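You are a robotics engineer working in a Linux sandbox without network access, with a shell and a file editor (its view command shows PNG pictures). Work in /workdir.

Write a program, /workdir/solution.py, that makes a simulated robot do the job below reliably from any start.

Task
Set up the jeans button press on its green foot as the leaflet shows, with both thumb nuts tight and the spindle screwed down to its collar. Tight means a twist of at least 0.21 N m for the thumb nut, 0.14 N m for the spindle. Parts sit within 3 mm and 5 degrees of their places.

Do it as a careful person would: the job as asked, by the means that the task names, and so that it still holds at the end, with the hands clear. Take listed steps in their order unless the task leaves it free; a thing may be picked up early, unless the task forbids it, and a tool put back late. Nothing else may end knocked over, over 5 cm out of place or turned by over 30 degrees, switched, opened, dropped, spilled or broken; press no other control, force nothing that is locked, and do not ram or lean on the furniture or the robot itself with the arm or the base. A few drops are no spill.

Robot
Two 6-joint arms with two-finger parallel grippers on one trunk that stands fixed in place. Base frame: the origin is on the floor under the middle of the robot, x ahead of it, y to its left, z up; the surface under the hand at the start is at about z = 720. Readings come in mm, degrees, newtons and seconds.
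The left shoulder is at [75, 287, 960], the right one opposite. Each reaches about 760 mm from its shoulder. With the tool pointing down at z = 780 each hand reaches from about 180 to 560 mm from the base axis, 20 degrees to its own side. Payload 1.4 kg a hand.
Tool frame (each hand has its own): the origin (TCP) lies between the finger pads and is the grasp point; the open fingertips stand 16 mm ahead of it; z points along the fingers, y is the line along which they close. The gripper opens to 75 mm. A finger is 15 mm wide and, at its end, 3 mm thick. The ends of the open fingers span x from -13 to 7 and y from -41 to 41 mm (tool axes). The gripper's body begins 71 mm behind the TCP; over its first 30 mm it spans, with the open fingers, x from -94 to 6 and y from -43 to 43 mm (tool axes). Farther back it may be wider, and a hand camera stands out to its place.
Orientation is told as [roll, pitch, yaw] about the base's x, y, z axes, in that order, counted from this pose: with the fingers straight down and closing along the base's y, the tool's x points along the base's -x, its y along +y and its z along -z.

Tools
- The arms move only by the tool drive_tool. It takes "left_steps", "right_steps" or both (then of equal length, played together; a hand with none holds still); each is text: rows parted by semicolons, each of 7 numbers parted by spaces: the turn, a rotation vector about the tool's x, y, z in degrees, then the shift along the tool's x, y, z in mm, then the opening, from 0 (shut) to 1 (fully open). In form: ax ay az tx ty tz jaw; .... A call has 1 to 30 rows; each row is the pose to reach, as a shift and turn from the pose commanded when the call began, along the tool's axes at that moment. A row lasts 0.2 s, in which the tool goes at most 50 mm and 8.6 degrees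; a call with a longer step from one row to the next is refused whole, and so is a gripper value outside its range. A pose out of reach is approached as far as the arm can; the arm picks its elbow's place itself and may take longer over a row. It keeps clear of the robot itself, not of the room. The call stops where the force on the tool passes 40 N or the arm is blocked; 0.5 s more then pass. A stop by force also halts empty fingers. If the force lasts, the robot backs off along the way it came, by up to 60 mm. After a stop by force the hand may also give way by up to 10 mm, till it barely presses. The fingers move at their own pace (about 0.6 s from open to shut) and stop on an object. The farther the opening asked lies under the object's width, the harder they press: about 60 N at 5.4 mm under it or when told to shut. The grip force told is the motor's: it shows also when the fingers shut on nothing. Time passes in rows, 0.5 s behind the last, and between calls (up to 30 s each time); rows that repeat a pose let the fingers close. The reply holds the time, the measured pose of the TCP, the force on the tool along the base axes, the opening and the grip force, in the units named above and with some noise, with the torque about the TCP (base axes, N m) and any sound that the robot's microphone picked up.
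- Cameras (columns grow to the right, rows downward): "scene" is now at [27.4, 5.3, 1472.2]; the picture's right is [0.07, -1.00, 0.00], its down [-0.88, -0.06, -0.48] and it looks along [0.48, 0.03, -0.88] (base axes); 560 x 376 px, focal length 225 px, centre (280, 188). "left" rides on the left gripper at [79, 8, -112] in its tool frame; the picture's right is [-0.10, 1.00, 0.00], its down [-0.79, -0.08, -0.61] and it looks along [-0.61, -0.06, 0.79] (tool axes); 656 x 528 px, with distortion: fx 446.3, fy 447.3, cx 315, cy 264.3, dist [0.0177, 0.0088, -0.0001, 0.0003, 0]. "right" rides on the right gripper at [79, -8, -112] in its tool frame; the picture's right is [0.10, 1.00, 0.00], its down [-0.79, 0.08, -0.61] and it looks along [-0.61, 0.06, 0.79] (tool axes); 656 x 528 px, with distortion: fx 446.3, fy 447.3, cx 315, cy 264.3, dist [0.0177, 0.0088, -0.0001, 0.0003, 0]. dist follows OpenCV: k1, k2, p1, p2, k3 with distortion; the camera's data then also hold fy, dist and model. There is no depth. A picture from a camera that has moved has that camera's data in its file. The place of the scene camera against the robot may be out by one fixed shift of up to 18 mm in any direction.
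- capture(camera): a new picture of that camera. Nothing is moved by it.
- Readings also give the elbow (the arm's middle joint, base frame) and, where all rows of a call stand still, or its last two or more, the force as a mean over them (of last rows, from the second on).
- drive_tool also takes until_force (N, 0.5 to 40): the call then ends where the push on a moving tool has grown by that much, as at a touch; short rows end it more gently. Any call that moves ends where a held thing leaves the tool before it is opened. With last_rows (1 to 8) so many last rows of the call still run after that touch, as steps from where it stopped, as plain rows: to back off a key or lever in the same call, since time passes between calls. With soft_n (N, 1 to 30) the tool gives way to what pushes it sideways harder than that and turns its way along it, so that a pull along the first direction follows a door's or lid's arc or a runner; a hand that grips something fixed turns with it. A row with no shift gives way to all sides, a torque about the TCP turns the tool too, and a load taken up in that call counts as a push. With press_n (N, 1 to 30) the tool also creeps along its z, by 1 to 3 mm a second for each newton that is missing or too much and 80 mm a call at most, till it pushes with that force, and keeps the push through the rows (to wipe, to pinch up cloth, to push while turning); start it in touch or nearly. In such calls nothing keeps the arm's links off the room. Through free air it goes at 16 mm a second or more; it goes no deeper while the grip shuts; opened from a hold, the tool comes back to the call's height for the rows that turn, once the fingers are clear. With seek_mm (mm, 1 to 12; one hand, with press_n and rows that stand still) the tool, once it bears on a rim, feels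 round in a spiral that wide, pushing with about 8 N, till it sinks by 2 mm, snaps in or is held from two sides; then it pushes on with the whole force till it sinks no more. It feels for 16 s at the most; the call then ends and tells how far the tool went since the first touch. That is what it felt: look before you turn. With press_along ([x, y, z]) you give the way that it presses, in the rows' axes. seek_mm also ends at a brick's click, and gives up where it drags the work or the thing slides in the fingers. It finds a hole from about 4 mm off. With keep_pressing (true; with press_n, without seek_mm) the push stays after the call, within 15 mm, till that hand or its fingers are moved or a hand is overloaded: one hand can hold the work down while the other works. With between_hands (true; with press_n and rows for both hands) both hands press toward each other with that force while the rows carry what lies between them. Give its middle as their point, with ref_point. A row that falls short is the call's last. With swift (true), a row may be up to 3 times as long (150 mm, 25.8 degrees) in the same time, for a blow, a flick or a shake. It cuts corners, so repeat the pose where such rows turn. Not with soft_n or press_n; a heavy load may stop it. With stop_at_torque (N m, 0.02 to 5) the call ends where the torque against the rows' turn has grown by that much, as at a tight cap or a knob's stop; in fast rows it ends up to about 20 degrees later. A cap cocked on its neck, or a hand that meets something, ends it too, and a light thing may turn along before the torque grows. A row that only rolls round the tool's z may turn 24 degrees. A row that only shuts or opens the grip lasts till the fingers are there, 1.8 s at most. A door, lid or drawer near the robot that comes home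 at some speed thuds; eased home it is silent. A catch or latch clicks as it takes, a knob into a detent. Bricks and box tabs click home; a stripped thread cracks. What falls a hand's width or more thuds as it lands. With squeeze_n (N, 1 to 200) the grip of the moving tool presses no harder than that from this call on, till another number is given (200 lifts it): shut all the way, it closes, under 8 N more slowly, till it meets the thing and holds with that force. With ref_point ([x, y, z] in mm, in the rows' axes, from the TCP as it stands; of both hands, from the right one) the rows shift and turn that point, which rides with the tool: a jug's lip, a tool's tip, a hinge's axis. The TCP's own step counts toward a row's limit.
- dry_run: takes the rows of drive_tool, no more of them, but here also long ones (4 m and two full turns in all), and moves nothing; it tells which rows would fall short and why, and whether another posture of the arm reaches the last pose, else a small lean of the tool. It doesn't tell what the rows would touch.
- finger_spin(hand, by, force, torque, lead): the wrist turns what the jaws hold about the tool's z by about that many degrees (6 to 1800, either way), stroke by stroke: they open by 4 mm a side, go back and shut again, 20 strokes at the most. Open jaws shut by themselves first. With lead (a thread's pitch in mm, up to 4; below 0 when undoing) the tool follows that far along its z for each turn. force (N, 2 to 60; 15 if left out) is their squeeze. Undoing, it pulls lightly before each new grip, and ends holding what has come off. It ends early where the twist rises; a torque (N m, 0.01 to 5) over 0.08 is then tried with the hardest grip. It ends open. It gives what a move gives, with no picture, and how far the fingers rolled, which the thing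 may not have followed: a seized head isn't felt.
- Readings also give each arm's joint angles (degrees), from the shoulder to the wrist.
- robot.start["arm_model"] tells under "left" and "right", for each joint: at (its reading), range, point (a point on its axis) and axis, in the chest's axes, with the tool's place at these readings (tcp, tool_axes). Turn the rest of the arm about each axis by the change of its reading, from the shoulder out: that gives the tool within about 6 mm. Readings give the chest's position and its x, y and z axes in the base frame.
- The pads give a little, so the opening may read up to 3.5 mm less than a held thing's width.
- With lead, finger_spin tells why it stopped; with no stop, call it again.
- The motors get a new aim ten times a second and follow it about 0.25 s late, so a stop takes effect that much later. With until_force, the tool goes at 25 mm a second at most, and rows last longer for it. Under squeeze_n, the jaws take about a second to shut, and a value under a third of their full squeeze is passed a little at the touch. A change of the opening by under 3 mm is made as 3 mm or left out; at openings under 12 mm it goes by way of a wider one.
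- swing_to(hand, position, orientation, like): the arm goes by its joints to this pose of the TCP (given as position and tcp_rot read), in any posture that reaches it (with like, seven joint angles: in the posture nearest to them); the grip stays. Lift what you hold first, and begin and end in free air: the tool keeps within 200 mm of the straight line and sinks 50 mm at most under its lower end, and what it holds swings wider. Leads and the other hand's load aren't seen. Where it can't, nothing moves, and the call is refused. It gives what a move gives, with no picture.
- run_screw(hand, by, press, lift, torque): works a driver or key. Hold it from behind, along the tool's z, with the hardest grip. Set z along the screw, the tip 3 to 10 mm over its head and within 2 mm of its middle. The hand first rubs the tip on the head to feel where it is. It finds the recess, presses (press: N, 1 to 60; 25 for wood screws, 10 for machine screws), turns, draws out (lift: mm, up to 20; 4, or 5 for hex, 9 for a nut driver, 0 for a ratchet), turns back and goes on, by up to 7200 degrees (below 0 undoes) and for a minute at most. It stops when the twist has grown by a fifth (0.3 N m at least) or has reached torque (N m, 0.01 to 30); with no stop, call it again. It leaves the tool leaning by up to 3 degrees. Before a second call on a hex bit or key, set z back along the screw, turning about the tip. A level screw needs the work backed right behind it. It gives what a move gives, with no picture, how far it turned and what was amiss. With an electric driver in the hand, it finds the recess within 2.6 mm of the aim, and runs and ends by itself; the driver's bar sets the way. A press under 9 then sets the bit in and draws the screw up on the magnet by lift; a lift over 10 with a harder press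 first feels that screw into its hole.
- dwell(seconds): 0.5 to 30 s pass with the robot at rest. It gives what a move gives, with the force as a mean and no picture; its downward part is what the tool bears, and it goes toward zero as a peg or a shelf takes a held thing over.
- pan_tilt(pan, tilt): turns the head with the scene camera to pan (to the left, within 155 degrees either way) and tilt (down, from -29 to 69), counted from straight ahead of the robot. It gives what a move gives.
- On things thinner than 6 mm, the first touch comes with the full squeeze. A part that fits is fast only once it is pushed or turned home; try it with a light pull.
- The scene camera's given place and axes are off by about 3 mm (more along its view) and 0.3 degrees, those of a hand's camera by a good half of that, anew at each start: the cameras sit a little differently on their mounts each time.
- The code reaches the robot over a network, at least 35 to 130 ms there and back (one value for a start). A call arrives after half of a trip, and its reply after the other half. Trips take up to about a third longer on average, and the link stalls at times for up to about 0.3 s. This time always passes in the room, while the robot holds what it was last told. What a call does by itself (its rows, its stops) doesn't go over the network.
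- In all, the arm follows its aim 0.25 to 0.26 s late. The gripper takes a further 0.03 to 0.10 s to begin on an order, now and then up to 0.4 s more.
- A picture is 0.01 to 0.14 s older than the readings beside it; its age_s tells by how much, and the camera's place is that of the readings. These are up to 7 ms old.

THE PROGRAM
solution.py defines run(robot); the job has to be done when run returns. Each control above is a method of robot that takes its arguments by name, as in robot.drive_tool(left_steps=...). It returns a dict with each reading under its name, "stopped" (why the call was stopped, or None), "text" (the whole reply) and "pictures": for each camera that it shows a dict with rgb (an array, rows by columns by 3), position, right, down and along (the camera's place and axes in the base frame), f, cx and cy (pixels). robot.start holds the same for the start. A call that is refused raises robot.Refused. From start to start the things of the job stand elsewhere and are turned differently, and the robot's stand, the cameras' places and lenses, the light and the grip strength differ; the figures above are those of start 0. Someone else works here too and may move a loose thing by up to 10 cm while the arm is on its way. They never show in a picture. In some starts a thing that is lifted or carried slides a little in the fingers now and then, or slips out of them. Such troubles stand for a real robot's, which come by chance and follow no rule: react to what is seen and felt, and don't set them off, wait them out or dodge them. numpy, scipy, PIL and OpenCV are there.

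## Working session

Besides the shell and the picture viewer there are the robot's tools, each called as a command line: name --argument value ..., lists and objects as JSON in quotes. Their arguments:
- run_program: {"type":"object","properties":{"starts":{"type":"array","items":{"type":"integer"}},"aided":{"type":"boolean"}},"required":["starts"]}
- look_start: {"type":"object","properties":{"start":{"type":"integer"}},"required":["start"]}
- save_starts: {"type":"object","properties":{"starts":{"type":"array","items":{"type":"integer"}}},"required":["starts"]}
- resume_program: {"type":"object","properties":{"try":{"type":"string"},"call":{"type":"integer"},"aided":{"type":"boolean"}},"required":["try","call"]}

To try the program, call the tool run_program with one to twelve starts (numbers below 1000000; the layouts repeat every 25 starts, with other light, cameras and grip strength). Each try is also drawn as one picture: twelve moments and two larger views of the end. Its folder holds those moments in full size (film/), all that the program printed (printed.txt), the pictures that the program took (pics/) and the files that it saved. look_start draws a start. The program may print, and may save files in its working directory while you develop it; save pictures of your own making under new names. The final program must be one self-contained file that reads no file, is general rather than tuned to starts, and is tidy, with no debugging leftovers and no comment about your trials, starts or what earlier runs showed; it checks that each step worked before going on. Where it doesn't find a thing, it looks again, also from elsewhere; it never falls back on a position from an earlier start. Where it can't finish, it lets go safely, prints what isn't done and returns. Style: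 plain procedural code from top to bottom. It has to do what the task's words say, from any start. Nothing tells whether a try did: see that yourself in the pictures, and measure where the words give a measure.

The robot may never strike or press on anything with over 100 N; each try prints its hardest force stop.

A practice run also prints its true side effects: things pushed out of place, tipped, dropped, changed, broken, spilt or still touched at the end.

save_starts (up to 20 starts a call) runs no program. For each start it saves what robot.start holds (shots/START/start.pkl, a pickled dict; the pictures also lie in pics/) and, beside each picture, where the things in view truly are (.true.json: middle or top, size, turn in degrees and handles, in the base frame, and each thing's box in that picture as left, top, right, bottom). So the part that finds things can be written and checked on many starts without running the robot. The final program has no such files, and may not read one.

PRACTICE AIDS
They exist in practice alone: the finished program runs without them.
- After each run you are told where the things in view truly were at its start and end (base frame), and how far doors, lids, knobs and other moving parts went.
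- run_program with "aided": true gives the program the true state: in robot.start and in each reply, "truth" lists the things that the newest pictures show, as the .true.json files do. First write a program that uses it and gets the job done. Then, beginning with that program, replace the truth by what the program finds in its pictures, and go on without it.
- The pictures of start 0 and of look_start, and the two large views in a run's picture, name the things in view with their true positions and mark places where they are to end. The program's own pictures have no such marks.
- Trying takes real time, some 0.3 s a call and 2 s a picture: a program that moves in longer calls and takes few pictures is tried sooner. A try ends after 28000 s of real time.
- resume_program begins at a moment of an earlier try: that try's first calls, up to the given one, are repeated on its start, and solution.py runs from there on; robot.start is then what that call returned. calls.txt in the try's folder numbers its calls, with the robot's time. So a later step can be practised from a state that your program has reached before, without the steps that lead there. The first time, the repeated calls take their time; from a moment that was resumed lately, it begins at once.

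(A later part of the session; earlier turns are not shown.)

View /workdir/v/a.png

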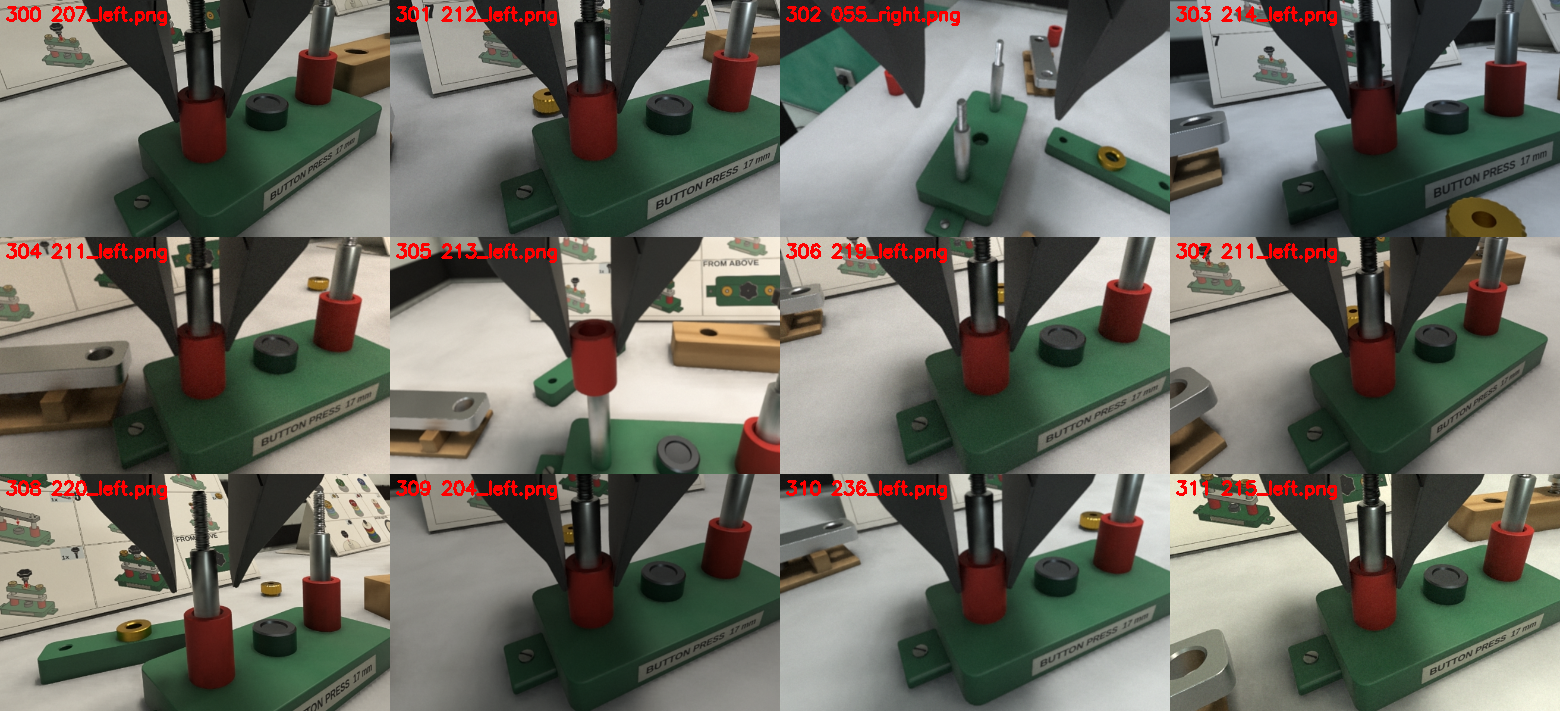

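run_program --starts '[312,313,314,315,316,317,318,319,320,321,322,323]'

```text
start 312: the program ran to its end; ended at 1240 s after 752 calls; force stops 0; side effects: none; picture: runs/057_start312/film.png
truly, at the start (base frame, mm): cup die middle [532.0, -5.0, 756.0], turned -54.0 degrees; punch plate middle [417.0, 386.0, 743.0], turned -57.0 degrees; bridge middle [335.0, 211.0, 733.0], turned 60.0 degrees; spring sleeve middle [466.0, 256.0, 738.0], turned -44.0 degrees; spring sleeve middle [342.0, 40.0, 738.0], turned 65.0 degrees; thumb nut middle [547.0, 117.0, 728.0], turned -13.0 degrees; thumb nut middle [409.0, -230.0, 728.0], turned 73.0 degrees; spindle middle [582.0, -74.0, 765.0], turned -54.0 degrees; die block middle [559.0, -42.0, 738.0], turned -54.0 degrees; scrap tray middle [417.0, -375.0, 737.0], turned -90.0 degrees; plate rest middle [417.0, 386.0, 731.0], turned -57.0 degrees
truly, at the end (base frame, mm): cup die middle [418.0, 100.0, 742.0], turned -12.0 degrees; punch plate middle [417.0, 100.0, 779.0], turned -90.0 degrees; bridge middle [417.0, 100.0, 825.0], turned 90.0 degrees; spring sleeve middle [417.0, 152.0, 760.0], turned -62.0 degrees; thumb nut middle [417.0, 48.0, 838.0], turned 52.0 degrees; thumb nut middle [417.0, 152.0, 838.0], turned 167.0 degrees; spindle middle [417.0, 100.0, 835.0], turned -10.0 degrees; clamp nut middle [407.0, -600.0, 869.0], turned -90.0 degrees; grader lid middle [407.0, -600.0, 844.0], turned -90.0 degrees; plate rest middle [416.0, 386.0, 731.0], turned -56.0 degrees; scrap tray middle [417.0, -375.0, 737.0], turned -90.0 degrees; red sieve middle [407.0, -600.0, 822.0], turned -90.0 degrees; cracked sieve middle [407.0, -600.0, 801.0], turned -90.0 degrees; blue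 sieve middle [407.0, -600.0, 780.0], turned -90.0 degrees; green sieve middle [407.0, -600.0, 759.0], turned -90.0 degrees
The plate: the left hand was stopped: stopped in row 4 (left hand): the held thing left the tool; the commanded pose is now the measured one.
The press is set up.

start 313: the program ran to its end; ended at 1307 s after 790 calls; force stops 0; side effects: none; picture: runs/057_start313/film.png
truly, at the start (base frame, mm): cup die middle [519.0, -163.0, 756.0], turned -66.0 degrees; punch plate middle [537.0, 272.0, 743.0], turned -93.0 degrees; bridge middle [395.0, 134.0, 733.0], turned 124.0 degrees; spring sleeve middle [653.0, 223.0, 738.0], turned 39.0 degrees; spring sleeve middle [604.0, 332.0, 738.0], turned 130.0 degrees; thumb nut middle [664.0, 69.0, 728.0], turned 137.0 degrees; thumb nut middle [347.0, -175.0, 728.0], turned 110.0 degrees; spindle middle [554.0, -241.0, 765.0], turned -66.0 degrees; die block middle [537.0, -205.0, 738.0], turned -66.0 degrees; plate rest middle [537.0, 272.0, 731.0], turned -93.0 degrees
truly, at the end (base frame, mm): cup die middle [517.0, 50.0, 742.0], turned -19.0 degrees; punch plate middle [518.0, 50.0, 779.0], turned -90.0 degrees; bridge middle [516.0, 50.0, 825.0], turned 90.0 degrees; spring sleeve middle [518.0, -2.0, 760.0], turned 101.0 degrees; thumb nut middle [517.0, 102.0, 838.0], turned -161.0 degrees; thumb nut middle [517.0, -2.0, 838.0], turned 115.0 degrees; spindle middle [516.0, 50.0, 835.0], turned -17.0 degrees; scrap tray middle [517.0, -425.0, 737.0], turned -90.0 degrees; die block middle [535.0, -202.0, 738.0], turned -66.0 degrees; plate rest middle [537.0, 272.0, 731.0], turned -93.0 degrees
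The press is set up.

start 314: the program ran to its end; ended at 1230 s after 754 calls; force stops 0; side effects: none; picture: runs/057_start314/film.png
truly, at the start (base frame, mm): cup die middle [440.0, -306.0, 756.0], turned -110.0 degrees; punch plate middle [617.0, 0.0, 743.0], turned -148.0 degrees; bridge middle [535.0, 81.0, 733.0], turned 62.0 degrees; spring sleeve middle [674.0, -120.0, 738.0], turned 168.0 degrees; spring sleeve middle [570.0, 223.0, 738.0], turned -18.0 degrees; thumb nut middle [349.0, -8.0, 728.0], turned 148.0 degrees; thumb nut middle [400.0, -80.0, 728.0], turned 176.0 degrees; spindle middle [411.0, -386.0, 765.0], turned -110.0 degrees; die block middle [425.0, -349.0, 738.0], turned -110.0 degrees; plate rest middle [617.0, 0.0, 731.0], turned -148.0 degrees
truly, at the end (base frame, mm): cup die middle [475.0, -121.0, 750.0], turned 173.0 degrees; punch plate middle [472.0, -118.0, 781.0], turned -136.0 degrees; bridge middle [472.0, -117.0, 825.0], turned 45.0 degrees; spring sleeve middle [435.0, -155.0, 760.0], turned 171.0 degrees; spring sleeve middle [509.0, -82.0, 760.0], turned -153.0 degrees; thumb nut middle [435.0, -155.0, 838.0], turned -176.0 degrees; thumb nut middle [508.0, -81.0, 838.0], turned 180.0 degrees; spindle middle [472.0, -117.0, 836.0], turned 87.0 degrees; die block middle [425.0, -348.0, 738.0], turned -110.0 degrees; scrap tray middle [136.0, -454.0, 737.0], turned -135.0 degrees
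The die: it stands short of its place.
The press is set up.

start 315: the program ran to its end; ended at 1185 s after 722 calls; force stops 0; side effects: none; picture: runs/057_start315/film.png
truly, at the start (base frame, mm): cup die middle [597.0, -32.0, 756.0], turned -101.0 degrees; punch plate middle [418.0, 296.0, 743.0], turned -110.0 degrees; bridge middle [578.0, 209.0, 733.0], turned 81.0 degrees; spring sleeve middle [497.0, 1.0, 738.0], turned 22.0 degrees; spring sleeve middle [342.0, -68.0, 738.0], turned 179.0 degrees; thumb nut middle [401.0, -204.0, 728.0], turned -148.0 degrees; thumb nut middle [260.0, 77.0, 728.0], turned 89.0 degrees; spindle middle [580.0, -115.0, 765.0], turned -101.0 degrees; plate rest middle [418.0, 296.0, 731.0], turned -110.0 degrees; die block middle [588.0, -76.0, 738.0], turned -101.0 degrees
truly, at the end (base frame, mm): cup die middle [417.0, 50.0, 742.0], turned -70.0 degrees; punch plate middle [418.0, 50.0, 779.0], turned 90.0 degrees; bridge middle [418.0, 50.0, 825.0], turned 90.0 degrees; spring sleeve middle [417.0, 102.0, 760.0], turned 22.0 degrees; spring sleeve middle [418.0, -2.0, 760.0], turned -179.0 degrees; thumb nut middle [417.0, -2.0, 838.0], turned -136.0 degrees; thumb nut middle [417.0, 102.0, 838.0], turned -174.0 degrees; spindle middle [418.0, 50.0, 835.0], turned -80.0 degrees; plate rest middle [418.0, 296.0, 731.0], turned -110.0 degrees; scrap tray middle [417.0, -425.0, 737.0], turned -90.0 degrees; clamp nut middle [407.0, -650.0, 869.0], turned -90.0 degrees; grader lid middle [407.0, -650.0, 844.0], turned -90.0 degrees; red sieve middle [407.0, -650.0, 822.0], turned -90.0 degrees; cracked sieve middle [407.0, -650.0, 801.0], turned -90.0 degrees
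The press is set up.

start 316: the program ran to its end; ended at 1222 s after 758 calls; force stops 0; side effects: none; picture: runs/057_start316/film.png
truly, at the start (base frame, mm): cup die middle [502.0, -169.0, 756.0], turned -123.0 degrees; punch plate middle [581.0, 279.0, 743.0], turned -66.0 degrees; bridge middle [407.0, 300.0, 733.0], turned -101.0 degrees; spring sleeve middle [634.0, 111.0, 738.0], turned -32.0 degrees; spring sleeve middle [345.0, -20.0, 738.0], turned 144.0 degrees; thumb nut middle [589.0, 23.0, 728.0], turned 22.0 degrees; thumb nut middle [303.0, -157.0, 728.0], turned 49.0 degrees; spindle middle [456.0, -241.0, 765.0], turned -123.0 degrees; die block middle [478.0, -207.0, 738.0], turned -123.0 degrees; plate rest middle [581.0, 279.0, 731.0], turned -66.0 degrees; scrap tray middle [467.0, -425.0, 737.0], turned -90.0 degrees
truly, at the end (base frame, mm): cup die middle [467.0, 50.0, 742.0], turned -141.0 degrees; punch plate middle [468.0, 50.0, 779.0], turned -90.0 degrees; bridge middle [467.0, 49.0, 825.0], turned 90.0 degrees; spring sleeve middle [468.0, 102.0, 760.0], turned -33.0 degrees; spring sleeve middle [467.0, -2.0, 760.0], turned 143.0 degrees; thumb nut middle [467.0, 102.0, 838.0], turned 96.0 degrees; thumb nut middle [467.0, -2.0, 838.0], turned 56.0 degrees; spindle middle [467.0, 49.0, 835.0], turned -81.0 degrees; scrap tray middle [467.0, -425.0, 737.0], turned -90.0 degrees; die block middle [477.0, -207.0, 738.0], turned -123.0 degrees; clamp nut middle [457.0, -650.0, 869.0], turned -90.0 degrees; grader lid middle [457.0, -650.0, 844.0], turned -90.0 degrees
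The press is set up.

start 317: the program ran to its end; ended at 1225 s after 766 calls; force stops 0; side effects: none; picture: runs/057_start317/film.png
truly, at the start (base frame, mm): cup die middle [557.0, -127.0, 756.0], turned -119.0 degrees; punch plate middle [563.0, 167.0, 743.0], turned -115.0 degrees; bridge middle [354.0, 372.0, 733.0], turned 162.0 degrees; spring sleeve middle [360.0, 167.0, 738.0], turned 7.0 degrees; spring sleeve middle [256.0, 151.0, 738.0], turned -122.0 degrees; thumb nut middle [263.0, 77.0, 728.0], turned -78.0 degrees; thumb nut middle [527.0, -14.0, 728.0], turned -79.0 degrees; spindle middle [516.0, -202.0, 765.0], turned -119.0 degrees; clamp nut middle [407.0, -650.0, 869.0], turned -90.0 degrees; scrap tray middle [417.0, -425.0, 737.0], turned -90.0 degrees; grader lid middle [407.0, -650.0, 844.0], turned -90.0 degrees; red sieve middle [407.0, -650.0, 822.0], turned -90.0 degrees; cracked sieve middle [407.0, -650.0, 801.0], turned -90.0 degrees; blue sieve middle [407.0, -650.0, 780.0], turned -90.0 degrees; green sieve middle [407.0, -650.0, 759.0], turned -90.0 degrees; grader base middle [407.0, -650.0, 795.0], turned -90.0 degrees
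truly, at the end (base frame, mm): punch plate middle [417.0, 50.0, 779.0], turned 90.0 degrees; bridge middle [417.0, 49.0, 825.0], turned 90.0 degrees; spring sleeve middle [417.0, 101.0, 760.0], turned -162.0 degrees; thumb nut middle [417.0, -2.0, 838.0], turned -102.0 degrees; thumb nut middle [417.0, 102.0, 838.0], turned 11.0 degrees; spindle middle [417.0, 49.0, 835.0], turned -80.0 degrees; scrap tray middle [417.0, -425.0, 737.0], turned -90.0 degrees; clamp nut middle [407.0, -650.0, 869.0], turned -90.0 degrees; grader lid middle [407.0, -650.0, 844.0], turned -90.0 degrees; red sieve middle [407.0, -650.0, 822.0], turned -90.0 degrees; cracked sieve middle [407.0, -650.0, 801.0], turned -90.0 degrees
The press is set up.

start 318: the program ran to its end; ended at 1214 s after 758 calls; force stops 0; side effects: none; picture: runs/057_start318/film.png
truly, at the start (base frame, mm): cup die middle [597.0, -94.0, 756.0], turned -111.0 degrees; punch plate middle [622.0, 262.0, 743.0], turned -77.0 degrees; bridge middle [484.0, 335.0, 733.0], turned 87.0 degrees; spring sleeve middle [360.0, 363.0, 738.0], turned -34.0 degrees; spring sleeve middle [429.0, 40.0, 738.0], turned -114.0 degrees; thumb nut middle [372.0, 173.0, 728.0], turned 82.0 degrees; thumb nut middle [345.0, 91.0, 728.0], turned -102.0 degrees; spindle middle [567.0, -174.0, 765.0], turned -111.0 degrees; plate rest middle [622.0, 262.0, 731.0], turned -77.0 degrees; die block middle [581.0, -136.0, 738.0], turned -111.0 degrees
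truly, at the end (base frame, mm): cup die middle [517.0, 100.0, 742.0], turned -71.0 degrees; punch plate middle [517.0, 100.0, 779.0], turned -90.0 degrees; bridge middle [517.0, 100.0, 825.0], turned -90.0 degrees; spring sleeve middle [517.0, 151.0, 760.0], turned -65.0 degrees; spring sleeve middle [517.0, 48.0, 760.0], turned -103.0 degrees; thumb nut middle [517.0, 152.0, 838.0], turned 106.0 degrees; thumb nut middle [517.0, 48.0, 838.0], turned -55.0 degrees; spindle middle [517.0, 100.0, 835.0], turned -80.0 degrees; clamp nut middle [507.0, -600.0, 869.0], turned -90.0 degrees; grader lid middle [507.0, -600.0, 844.0], turned -90.0 degrees; scrap tray middle [517.0, -375.0, 737.0], turned -90.0 degrees; red sieve middle [507.0, -600.0, 822.0], turned -90.0 degrees; cracked sieve middle [507.0, -600.0, 801.0], turned -90.0 degrees
The press is set up.

start 319: the program ran to its end; ended at 559 s after 343 calls; force stops 0; side effects: none; picture: runs/057_start319/film.png
truly, at the start (base frame, mm): cup die middle [399.0, -35.0, 756.0], turned -79.0 degrees; punch plate middle [631.0, 272.0, 743.0], turned -89.0 degrees; bridge middle [428.0, 392.0, 733.0], turned -134.0 degrees; spring sleeve middle [369.0, 210.0, 738.0], turned -168.0 degrees; spring sleeve middle [319.0, 349.0, 738.0], turned -88.0 degrees; thumb nut middle [564.0, 67.0, 728.0], turned -119.0 degrees; thumb nut middle [530.0, -120.0, 728.0], turned 167.0 degrees; spindle middle [415.0, -119.0, 765.0], turned -79.0 degrees; die block middle [408.0, -80.0, 738.0], turned -79.0 degrees; plate rest middle [631.0, 272.0, 731.0], turned -89.0 degrees
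truly, at the end (base frame, mm): cup die middle [467.0, 100.0, 742.0], turned -31.0 degrees; punch plate middle [688.0, 276.0, 733.0], turned -83.0 degrees; bridge middle [428.0, 392.0, 733.0], turned -134.0 degrees; spring sleeve middle [467.0, 48.0, 760.0], turned -179.0 degrees; spring sleeve middle [467.0, 152.0, 760.0], turned -128.0 degrees; thumb nut middle [564.0, 67.0, 728.0], turned -119.0 degrees; thumb nut middle [530.0, -120.0, 728.0], turned 167.0 degrees; spindle middle [415.0, -118.0, 765.0], turned -79.0 degrees; clamp nut middle [457.0, -600.0, 869.0], turned -90.0 degrees; grader lid middle [457.0, -600.0, 844.0], turned -90.0 degrees; scrap tray middle [467.0, -375.0, 737.0], turned -90.0 degrees; red sieve middle [457.0, -600.0, 822.0], turned -90.0 degrees; cracked sieve middle [457.0, -600.0, 801.0], turned -90.0 degrees; blue sieve middle [457.0, -600.0, 780.0], turned -90.0 degrees; die block middle [408.0, -79.0, 738.0], turned -79.0 degrees
The plate: the left hand was stopped: stopped in row 3 (left hand): the held thing left the tool; the commanded pose is now the measured one.
The plate: no hand can take it to its place.
The plate: no hand can take it to its place.
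The plate: no hand can take it to its place.
The plate: no hand can take it to its place.
The plate: no hand can take it to its place.
The plate: no hand can take it to its place.
The plate: no hand can take it to its place.
The plate: no hand can take it to its place.
The plate: no hand can take it to its place.
The plate: no hand can take it to its place.
The plate: no hand can take it to its place.
Stopped, as the plate does not get to its place. Not done: plate, bridge, nut, nut, spindle.

start 320: the program ran to its end; ended at 1304 s after 804 calls; force stops 0; side effects: none; picture: runs/057_start320/film.png
truly, at the start (base frame, mm): cup die middle [651.0, -124.0, 756.0], turned -68.0 degrees; punch plate middle [668.0, 276.0, 743.0], turned -55.0 degrees; bridge middle [429.0, 257.0, 733.0], turned -163.0 degrees; spring sleeve middle [428.0, 118.0, 738.0], turned -118.0 degrees; spring sleeve middle [361.0, 329.0, 738.0], turned 70.0 degrees; thumb nut middle [450.0, -50.0, 728.0], turned -122.0 degrees; thumb nut middle [518.0, -103.0, 728.0], turned -105.0 degrees; spindle middle [684.0, -203.0, 765.0], turned -68.0 degrees; clamp nut middle [507.0, -650.0, 869.0], turned -90.0 degrees; grader lid middle [507.0, -650.0, 844.0], turned -90.0 degrees; scrap tray middle [517.0, -425.0, 737.0], turned -90.0 degrees; red sieve middle [507.0, -650.0, 822.0], turned -90.0 degrees; cracked sieve middle [507.0, -650.0, 801.0], turned -90.0 degrees; blue sieve middle [507.0, -650.0, 780.0], turned -90.0 degrees; green sieve middle [507.0, -650.0, 759.0], turned -90.0 degrees; grader base middle [507.0, -650.0, 795.0], turned -90.0 degrees
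truly, at the end (base frame, mm): cup die middle [517.0, 50.0, 742.0], turned -79.0 degrees; punch plate middle [518.0, 50.0, 779.0], turned -90.0 degrees; bridge middle [517.0, 49.0, 825.0], turned 91.0 degrees; spring sleeve middle [517.0, -2.0, 760.0], turned -137.0 degrees; spring sleeve middle [517.0, 102.0, 760.0], turned 42.0 degrees; thumb nut middle [517.0, 102.0, 838.0], turned -95.0 degrees; thumb nut middle [517.0, -2.0, 838.0], turned -66.0 degrees; spindle middle [517.0, 49.0, 835.0], turned -16.0 degrees; scrap tray middle [517.0, -425.0, 737.0], turned -90.0 degrees; clamp nut middle [507.0, -650.0, 869.0], turned -90.0 degrees
The press is set up.

start 321: the program ran to its end; ended at 1233 s after 782 calls; force stops 0; side effects: none; picture: runs/057_start321/film.png
truly, at the start (base frame, mm): cup die middle [501.0, -78.0, 756.0], turned -76.0 degrees; punch plate middle [413.0, 347.0, 743.0], turned -58.0 degrees; bridge middle [547.0, 197.0, 733.0], turned 162.0 degrees; spring sleeve middle [516.0, 57.0, 738.0], turned -145.0 degrees; spring sleeve middle [429.0, -73.0, 738.0], turned 118.0 degrees; thumb nut middle [322.0, -116.0, 728.0], turned 0.0 degrees; thumb nut middle [606.0, 3.0, 728.0], turned 35.0 degrees; spindle middle [522.0, -160.0, 765.0], turned -76.0 degrees; die block middle [512.0, -121.0, 738.0], turned -76.0 degrees; plate rest middle [413.0, 347.0, 731.0], turned -58.0 degrees; scrap tray middle [417.0, -375.0, 737.0], turned -90.0 degrees
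truly, at the end (base frame, mm): cup die middle [417.0, 100.0, 742.0], turned -100.0 degrees; punch plate middle [417.0, 99.0, 779.0], turned -90.0 degrees; bridge middle [417.0, 99.0, 825.0], turned 90.0 degrees; spring sleeve middle [417.0, 151.0, 760.0], turned -133.0 degrees; thumb nut middle [417.0, 48.0, 838.0], turned 57.0 degrees; thumb nut middle [417.0, 152.0, 838.0], turned 79.0 degrees; spindle middle [417.0, 99.0, 835.0], turned -70.0 degrees; clamp nut middle [407.0, -600.0, 869.0], turned -90.0 degrees; scrap tray middle [417.0, -375.0, 737.0], turned -90.0 degrees; grader lid middle [407.0, -600.0, 844.0], turned -90.0 degrees; plate rest middle [413.0, 347.0, 731.0], turned -58.0 degrees; red sieve middle [407.0, -600.0, 822.0], turned -90.0 degrees; cracked sieve middle [407.0, -600.0, 801.0], turned -90.0 degrees; blue sieve middle [407.0, -600.0, 780.0], turned -90.0 degrees; green sieve middle [407.0, -600.0, 759.0], turned -90.0 degrees
The press is set up.

start 322: the program ran to its end; ended at 1194 s after 734 calls; force stops 0; side effects: none; picture: runs/057_start322/film.png
truly, at the start (base frame, mm): cup die middle [454.0, -130.0, 756.0], turned -128.0 degrees; punch plate middle [407.0, 225.0, 743.0], turned -120.0 degrees; bridge middle [551.0, 30.0, 733.0], turned 66.0 degrees; spring sleeve middle [539.0, 205.0, 738.0], turned -119.0 degrees; spring sleeve middle [327.0, 16.0, 738.0], turned 18.0 degrees; thumb nut middle [447.0, -281.0, 728.0], turned -8.0 degrees; thumb nut middle [268.0, 43.0, 728.0], turned 69.0 degrees; spindle middle [401.0, -197.0, 765.0], turned -128.0 degrees; plate rest middle [407.0, 225.0, 731.0], turned -120.0 degrees; die block middle [426.0, -165.0, 738.0], turned -128.0 degrees
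truly, at the end (base frame, mm): cup die middle [417.0, 50.0, 742.0], turned -149.0 degrees; punch plate middle [417.0, 50.0, 779.0], turned 91.0 degrees; bridge middle [417.0, 50.0, 825.0], turned 90.0 degrees; spring sleeve middle [417.0, 102.0, 760.0], turned -139.0 degrees; spring sleeve middle [417.0, -2.0, 760.0], turned 6.0 degrees; thumb nut middle [417.0, -2.0, 838.0], turned 65.0 degrees; thumb nut middle [417.0, 102.0, 838.0], turned 131.0 degrees; spindle middle [417.0, 50.0, 835.0], turned -69.0 degrees; scrap tray middle [417.0, -425.0, 737.0], turned -90.0 degrees; clamp nut middle [407.0, -650.0, 869.0], turned -90.0 degrees; plate rest middle [407.0, 225.0, 731.0], turned -120.0 degrees; die block middle [426.0, -165.0, 738.0], turned -128.0 degrees; grader lid middle [407.0, -650.0, 844.0], turned -90.0 degrees; red sieve middle [407.0, -650.0, 822.0], turned -90.0 degrees; cracked sieve middle [407.0, -650.0, 801.0], turned -90.0 degrees
The press is set up.

start 323: the program ran to its end; ended at 1387 s after 839 calls; force stops 0; side effects: none; picture: runs/057_start323/film.png
truly, at the start (base frame, mm): cup die middle [439.0, -239.0, 756.0], turned -124.0 degrees; punch plate middle [692.0, 27.0, 743.0], turned -145.0 degrees; bridge middle [613.0, 163.0, 733.0], turned 175.0 degrees; spring sleeve middle [393.0, 112.0, 738.0], turned 95.0 degrees; spring sleeve middle [513.0, 90.0, 738.0], turned 2.0 degrees; thumb nut middle [596.0, -113.0, 728.0], turned 51.0 degrees; thumb nut middle [364.0, -43.0, 728.0], turned -96.0 degrees; spindle middle [391.0, -309.0, 765.0], turned -124.0 degrees; die block middle [414.0, -276.0, 738.0], turned -124.0 degrees; scrap tray middle [136.0, -383.0, 737.0], turned -135.0 degrees
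truly, at the end (base frame, mm): cup die middle [472.0, -47.0, 742.0], turned -175.0 degrees; punch plate middle [472.0, -47.0, 779.0], turned -135.0 degrees; bridge middle [472.0, -47.0, 825.0], turned 45.0 degrees; spring sleeve middle [435.0, -84.0, 760.0], turned 79.0 degrees; spring sleeve middle [509.0, -10.0, 760.0], turned -2.0 degrees; thumb nut middle [508.0, -11.0, 838.0], turned 99.0 degrees; thumb nut middle [435.0, -84.0, 838.0], turned -60.0 degrees; spindle middle [472.0, -47.0, 835.0], turned -85.0 degrees; die block middle [414.0, -277.0, 738.0], turned -124.0 degrees; scrap tray middle [136.0, -383.0, 737.0], turned -135.0 degrees; clamp nut middle [-30.0, -535.0, 869.0], turned -135.0 degrees
The bridge: the left hand was stopped: stopped in row 23 (left hand): the held thing left the tool; the commanded pose is now the measured one.
The bridge: the right hand was stopped: stopped in row 5 (right hand): the held thing left the tool; the commanded pose is now the measured one.
The press is set up.
```

```bash
cd /workdir && ls -la src && cat build.py
```

```text
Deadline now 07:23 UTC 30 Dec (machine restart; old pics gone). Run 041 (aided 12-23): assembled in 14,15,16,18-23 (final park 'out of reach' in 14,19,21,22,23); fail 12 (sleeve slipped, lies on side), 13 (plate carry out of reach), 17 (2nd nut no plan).
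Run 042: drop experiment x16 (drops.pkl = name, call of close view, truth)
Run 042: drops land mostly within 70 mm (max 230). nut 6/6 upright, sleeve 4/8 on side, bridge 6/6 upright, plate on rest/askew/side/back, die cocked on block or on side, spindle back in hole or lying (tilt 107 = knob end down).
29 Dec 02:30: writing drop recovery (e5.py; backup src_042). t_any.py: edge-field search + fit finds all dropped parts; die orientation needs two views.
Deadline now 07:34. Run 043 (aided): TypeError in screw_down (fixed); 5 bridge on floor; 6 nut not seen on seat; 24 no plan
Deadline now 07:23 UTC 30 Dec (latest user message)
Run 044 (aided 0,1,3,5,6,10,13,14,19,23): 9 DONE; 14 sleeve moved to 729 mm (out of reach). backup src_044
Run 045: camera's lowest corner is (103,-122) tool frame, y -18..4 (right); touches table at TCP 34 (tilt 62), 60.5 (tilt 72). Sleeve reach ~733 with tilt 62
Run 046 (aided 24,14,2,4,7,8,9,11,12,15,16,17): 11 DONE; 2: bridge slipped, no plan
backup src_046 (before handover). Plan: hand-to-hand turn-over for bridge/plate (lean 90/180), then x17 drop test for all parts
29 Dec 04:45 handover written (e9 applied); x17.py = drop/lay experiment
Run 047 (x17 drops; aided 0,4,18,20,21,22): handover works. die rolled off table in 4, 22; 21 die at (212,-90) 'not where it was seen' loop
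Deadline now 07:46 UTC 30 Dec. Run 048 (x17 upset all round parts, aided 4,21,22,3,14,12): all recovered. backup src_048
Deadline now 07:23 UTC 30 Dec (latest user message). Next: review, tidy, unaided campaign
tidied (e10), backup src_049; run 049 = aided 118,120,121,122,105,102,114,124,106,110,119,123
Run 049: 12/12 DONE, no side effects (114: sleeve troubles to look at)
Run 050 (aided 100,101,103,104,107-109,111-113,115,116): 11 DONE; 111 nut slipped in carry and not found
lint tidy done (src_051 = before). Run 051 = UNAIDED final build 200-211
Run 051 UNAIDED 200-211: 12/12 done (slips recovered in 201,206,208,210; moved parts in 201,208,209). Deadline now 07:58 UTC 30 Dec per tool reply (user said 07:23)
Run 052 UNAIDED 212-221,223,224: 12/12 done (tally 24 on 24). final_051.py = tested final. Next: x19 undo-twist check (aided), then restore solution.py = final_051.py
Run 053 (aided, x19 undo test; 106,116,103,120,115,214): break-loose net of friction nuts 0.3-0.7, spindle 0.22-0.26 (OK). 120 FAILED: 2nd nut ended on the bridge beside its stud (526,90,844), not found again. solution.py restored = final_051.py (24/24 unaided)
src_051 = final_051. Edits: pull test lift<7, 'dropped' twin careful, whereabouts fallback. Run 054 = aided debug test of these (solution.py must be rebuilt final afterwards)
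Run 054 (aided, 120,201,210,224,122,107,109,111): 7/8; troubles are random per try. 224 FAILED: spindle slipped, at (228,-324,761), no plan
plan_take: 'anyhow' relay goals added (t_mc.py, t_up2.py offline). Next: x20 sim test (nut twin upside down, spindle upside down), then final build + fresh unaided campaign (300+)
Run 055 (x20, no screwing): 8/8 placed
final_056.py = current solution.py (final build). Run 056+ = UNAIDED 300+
total 144
drwxr-xr-x  2 agent agent  4096 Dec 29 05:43 .
drwxr-xr-x 20 agent agent  4096 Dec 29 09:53 ..
-rw-r--r--  1 agent agent  5177 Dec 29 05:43 a_base.py
-rw-r--r--  1 agent agent  5515 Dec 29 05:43 b_models.py
-rw-r--r--  1 agent agent 16876 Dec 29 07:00 c_vision.py
-rw-r--r--  1 agent agent  4560 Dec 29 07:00 d_survey.py
-rw-r--r--  1 agent agent  3807 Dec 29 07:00 e_calib.py
-rw-r--r--  1 agent agent  8329 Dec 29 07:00 f_motion.py
-rw-r--r--  1 agent agent 17926 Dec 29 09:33 g_plan.py
-rw-r--r--  1 agent agent 10828 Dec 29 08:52 h_find.py
-rw-r--r--  1 agent agent  9695 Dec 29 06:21 i_take.py
-rw-r--r--  1 agent agent 11176 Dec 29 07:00 j_put.py
-rw-r--r--  1 agent agent  6857 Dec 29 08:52 k_screw.py
-rw-r--r--  1 agent agent  4775 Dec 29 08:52 l_run.py
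-rw-r--r--  1 agent agent  3653 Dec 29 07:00 z_debug.py
import glob,sys,re,pickle,zlib,base64
def source(final=False,extra=(),saved=''):
    fs=sorted(glob.glob('/workdir/src/[a-y]_*.py')); t=''.join(open(f).read() for f in fs)
    if final: t=''.join(l for l in t.splitlines(True) if not l.rstrip().endswith('#D'))
    else: t+=open('/workdir/src/z_debug.py').read()+saved+''.join(open(e).read() for e in extra)
    return t
if __name__=='__main__':
    final='final' in sys.argv; saved=''
    for a in sys.argv[1:]:
        if a.startswith('at='):
            run,call=a[3:].split(':'); d=(glob.glob('/workdir/runs/'+run)+sorted(glob.glob('/workdir/runs/'+run+'*')))[0]; L=pickle.load(open(d+'/log.pkl','rb'))
            S=L.get('snaps',{}).get(int(call)); S=pickle.loads(S) if S else L['state']
            S['distance']={k:m.clip(0,255).astype('uint8') for k,m in (L['state'].get('distance') or dict(zip(('thing','tall','edge'),L['state']['surroundings']+L['state']['surroundings'][:1]))).items()}
            saved='\nSAVED=(%s,%r)\n'%(call,base64.b64encode(zlib.compress(pickle.dumps(S))))
    t=source(final,[a for a in sys.argv[1:] if a.endswith('.py')],saved)
    open('/workdir/solution.py','w').write(t); open('/workdir/dev.py','w').write(source()); compile(t,'s','exec'); print(len(t.splitlines()),'lines')
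```

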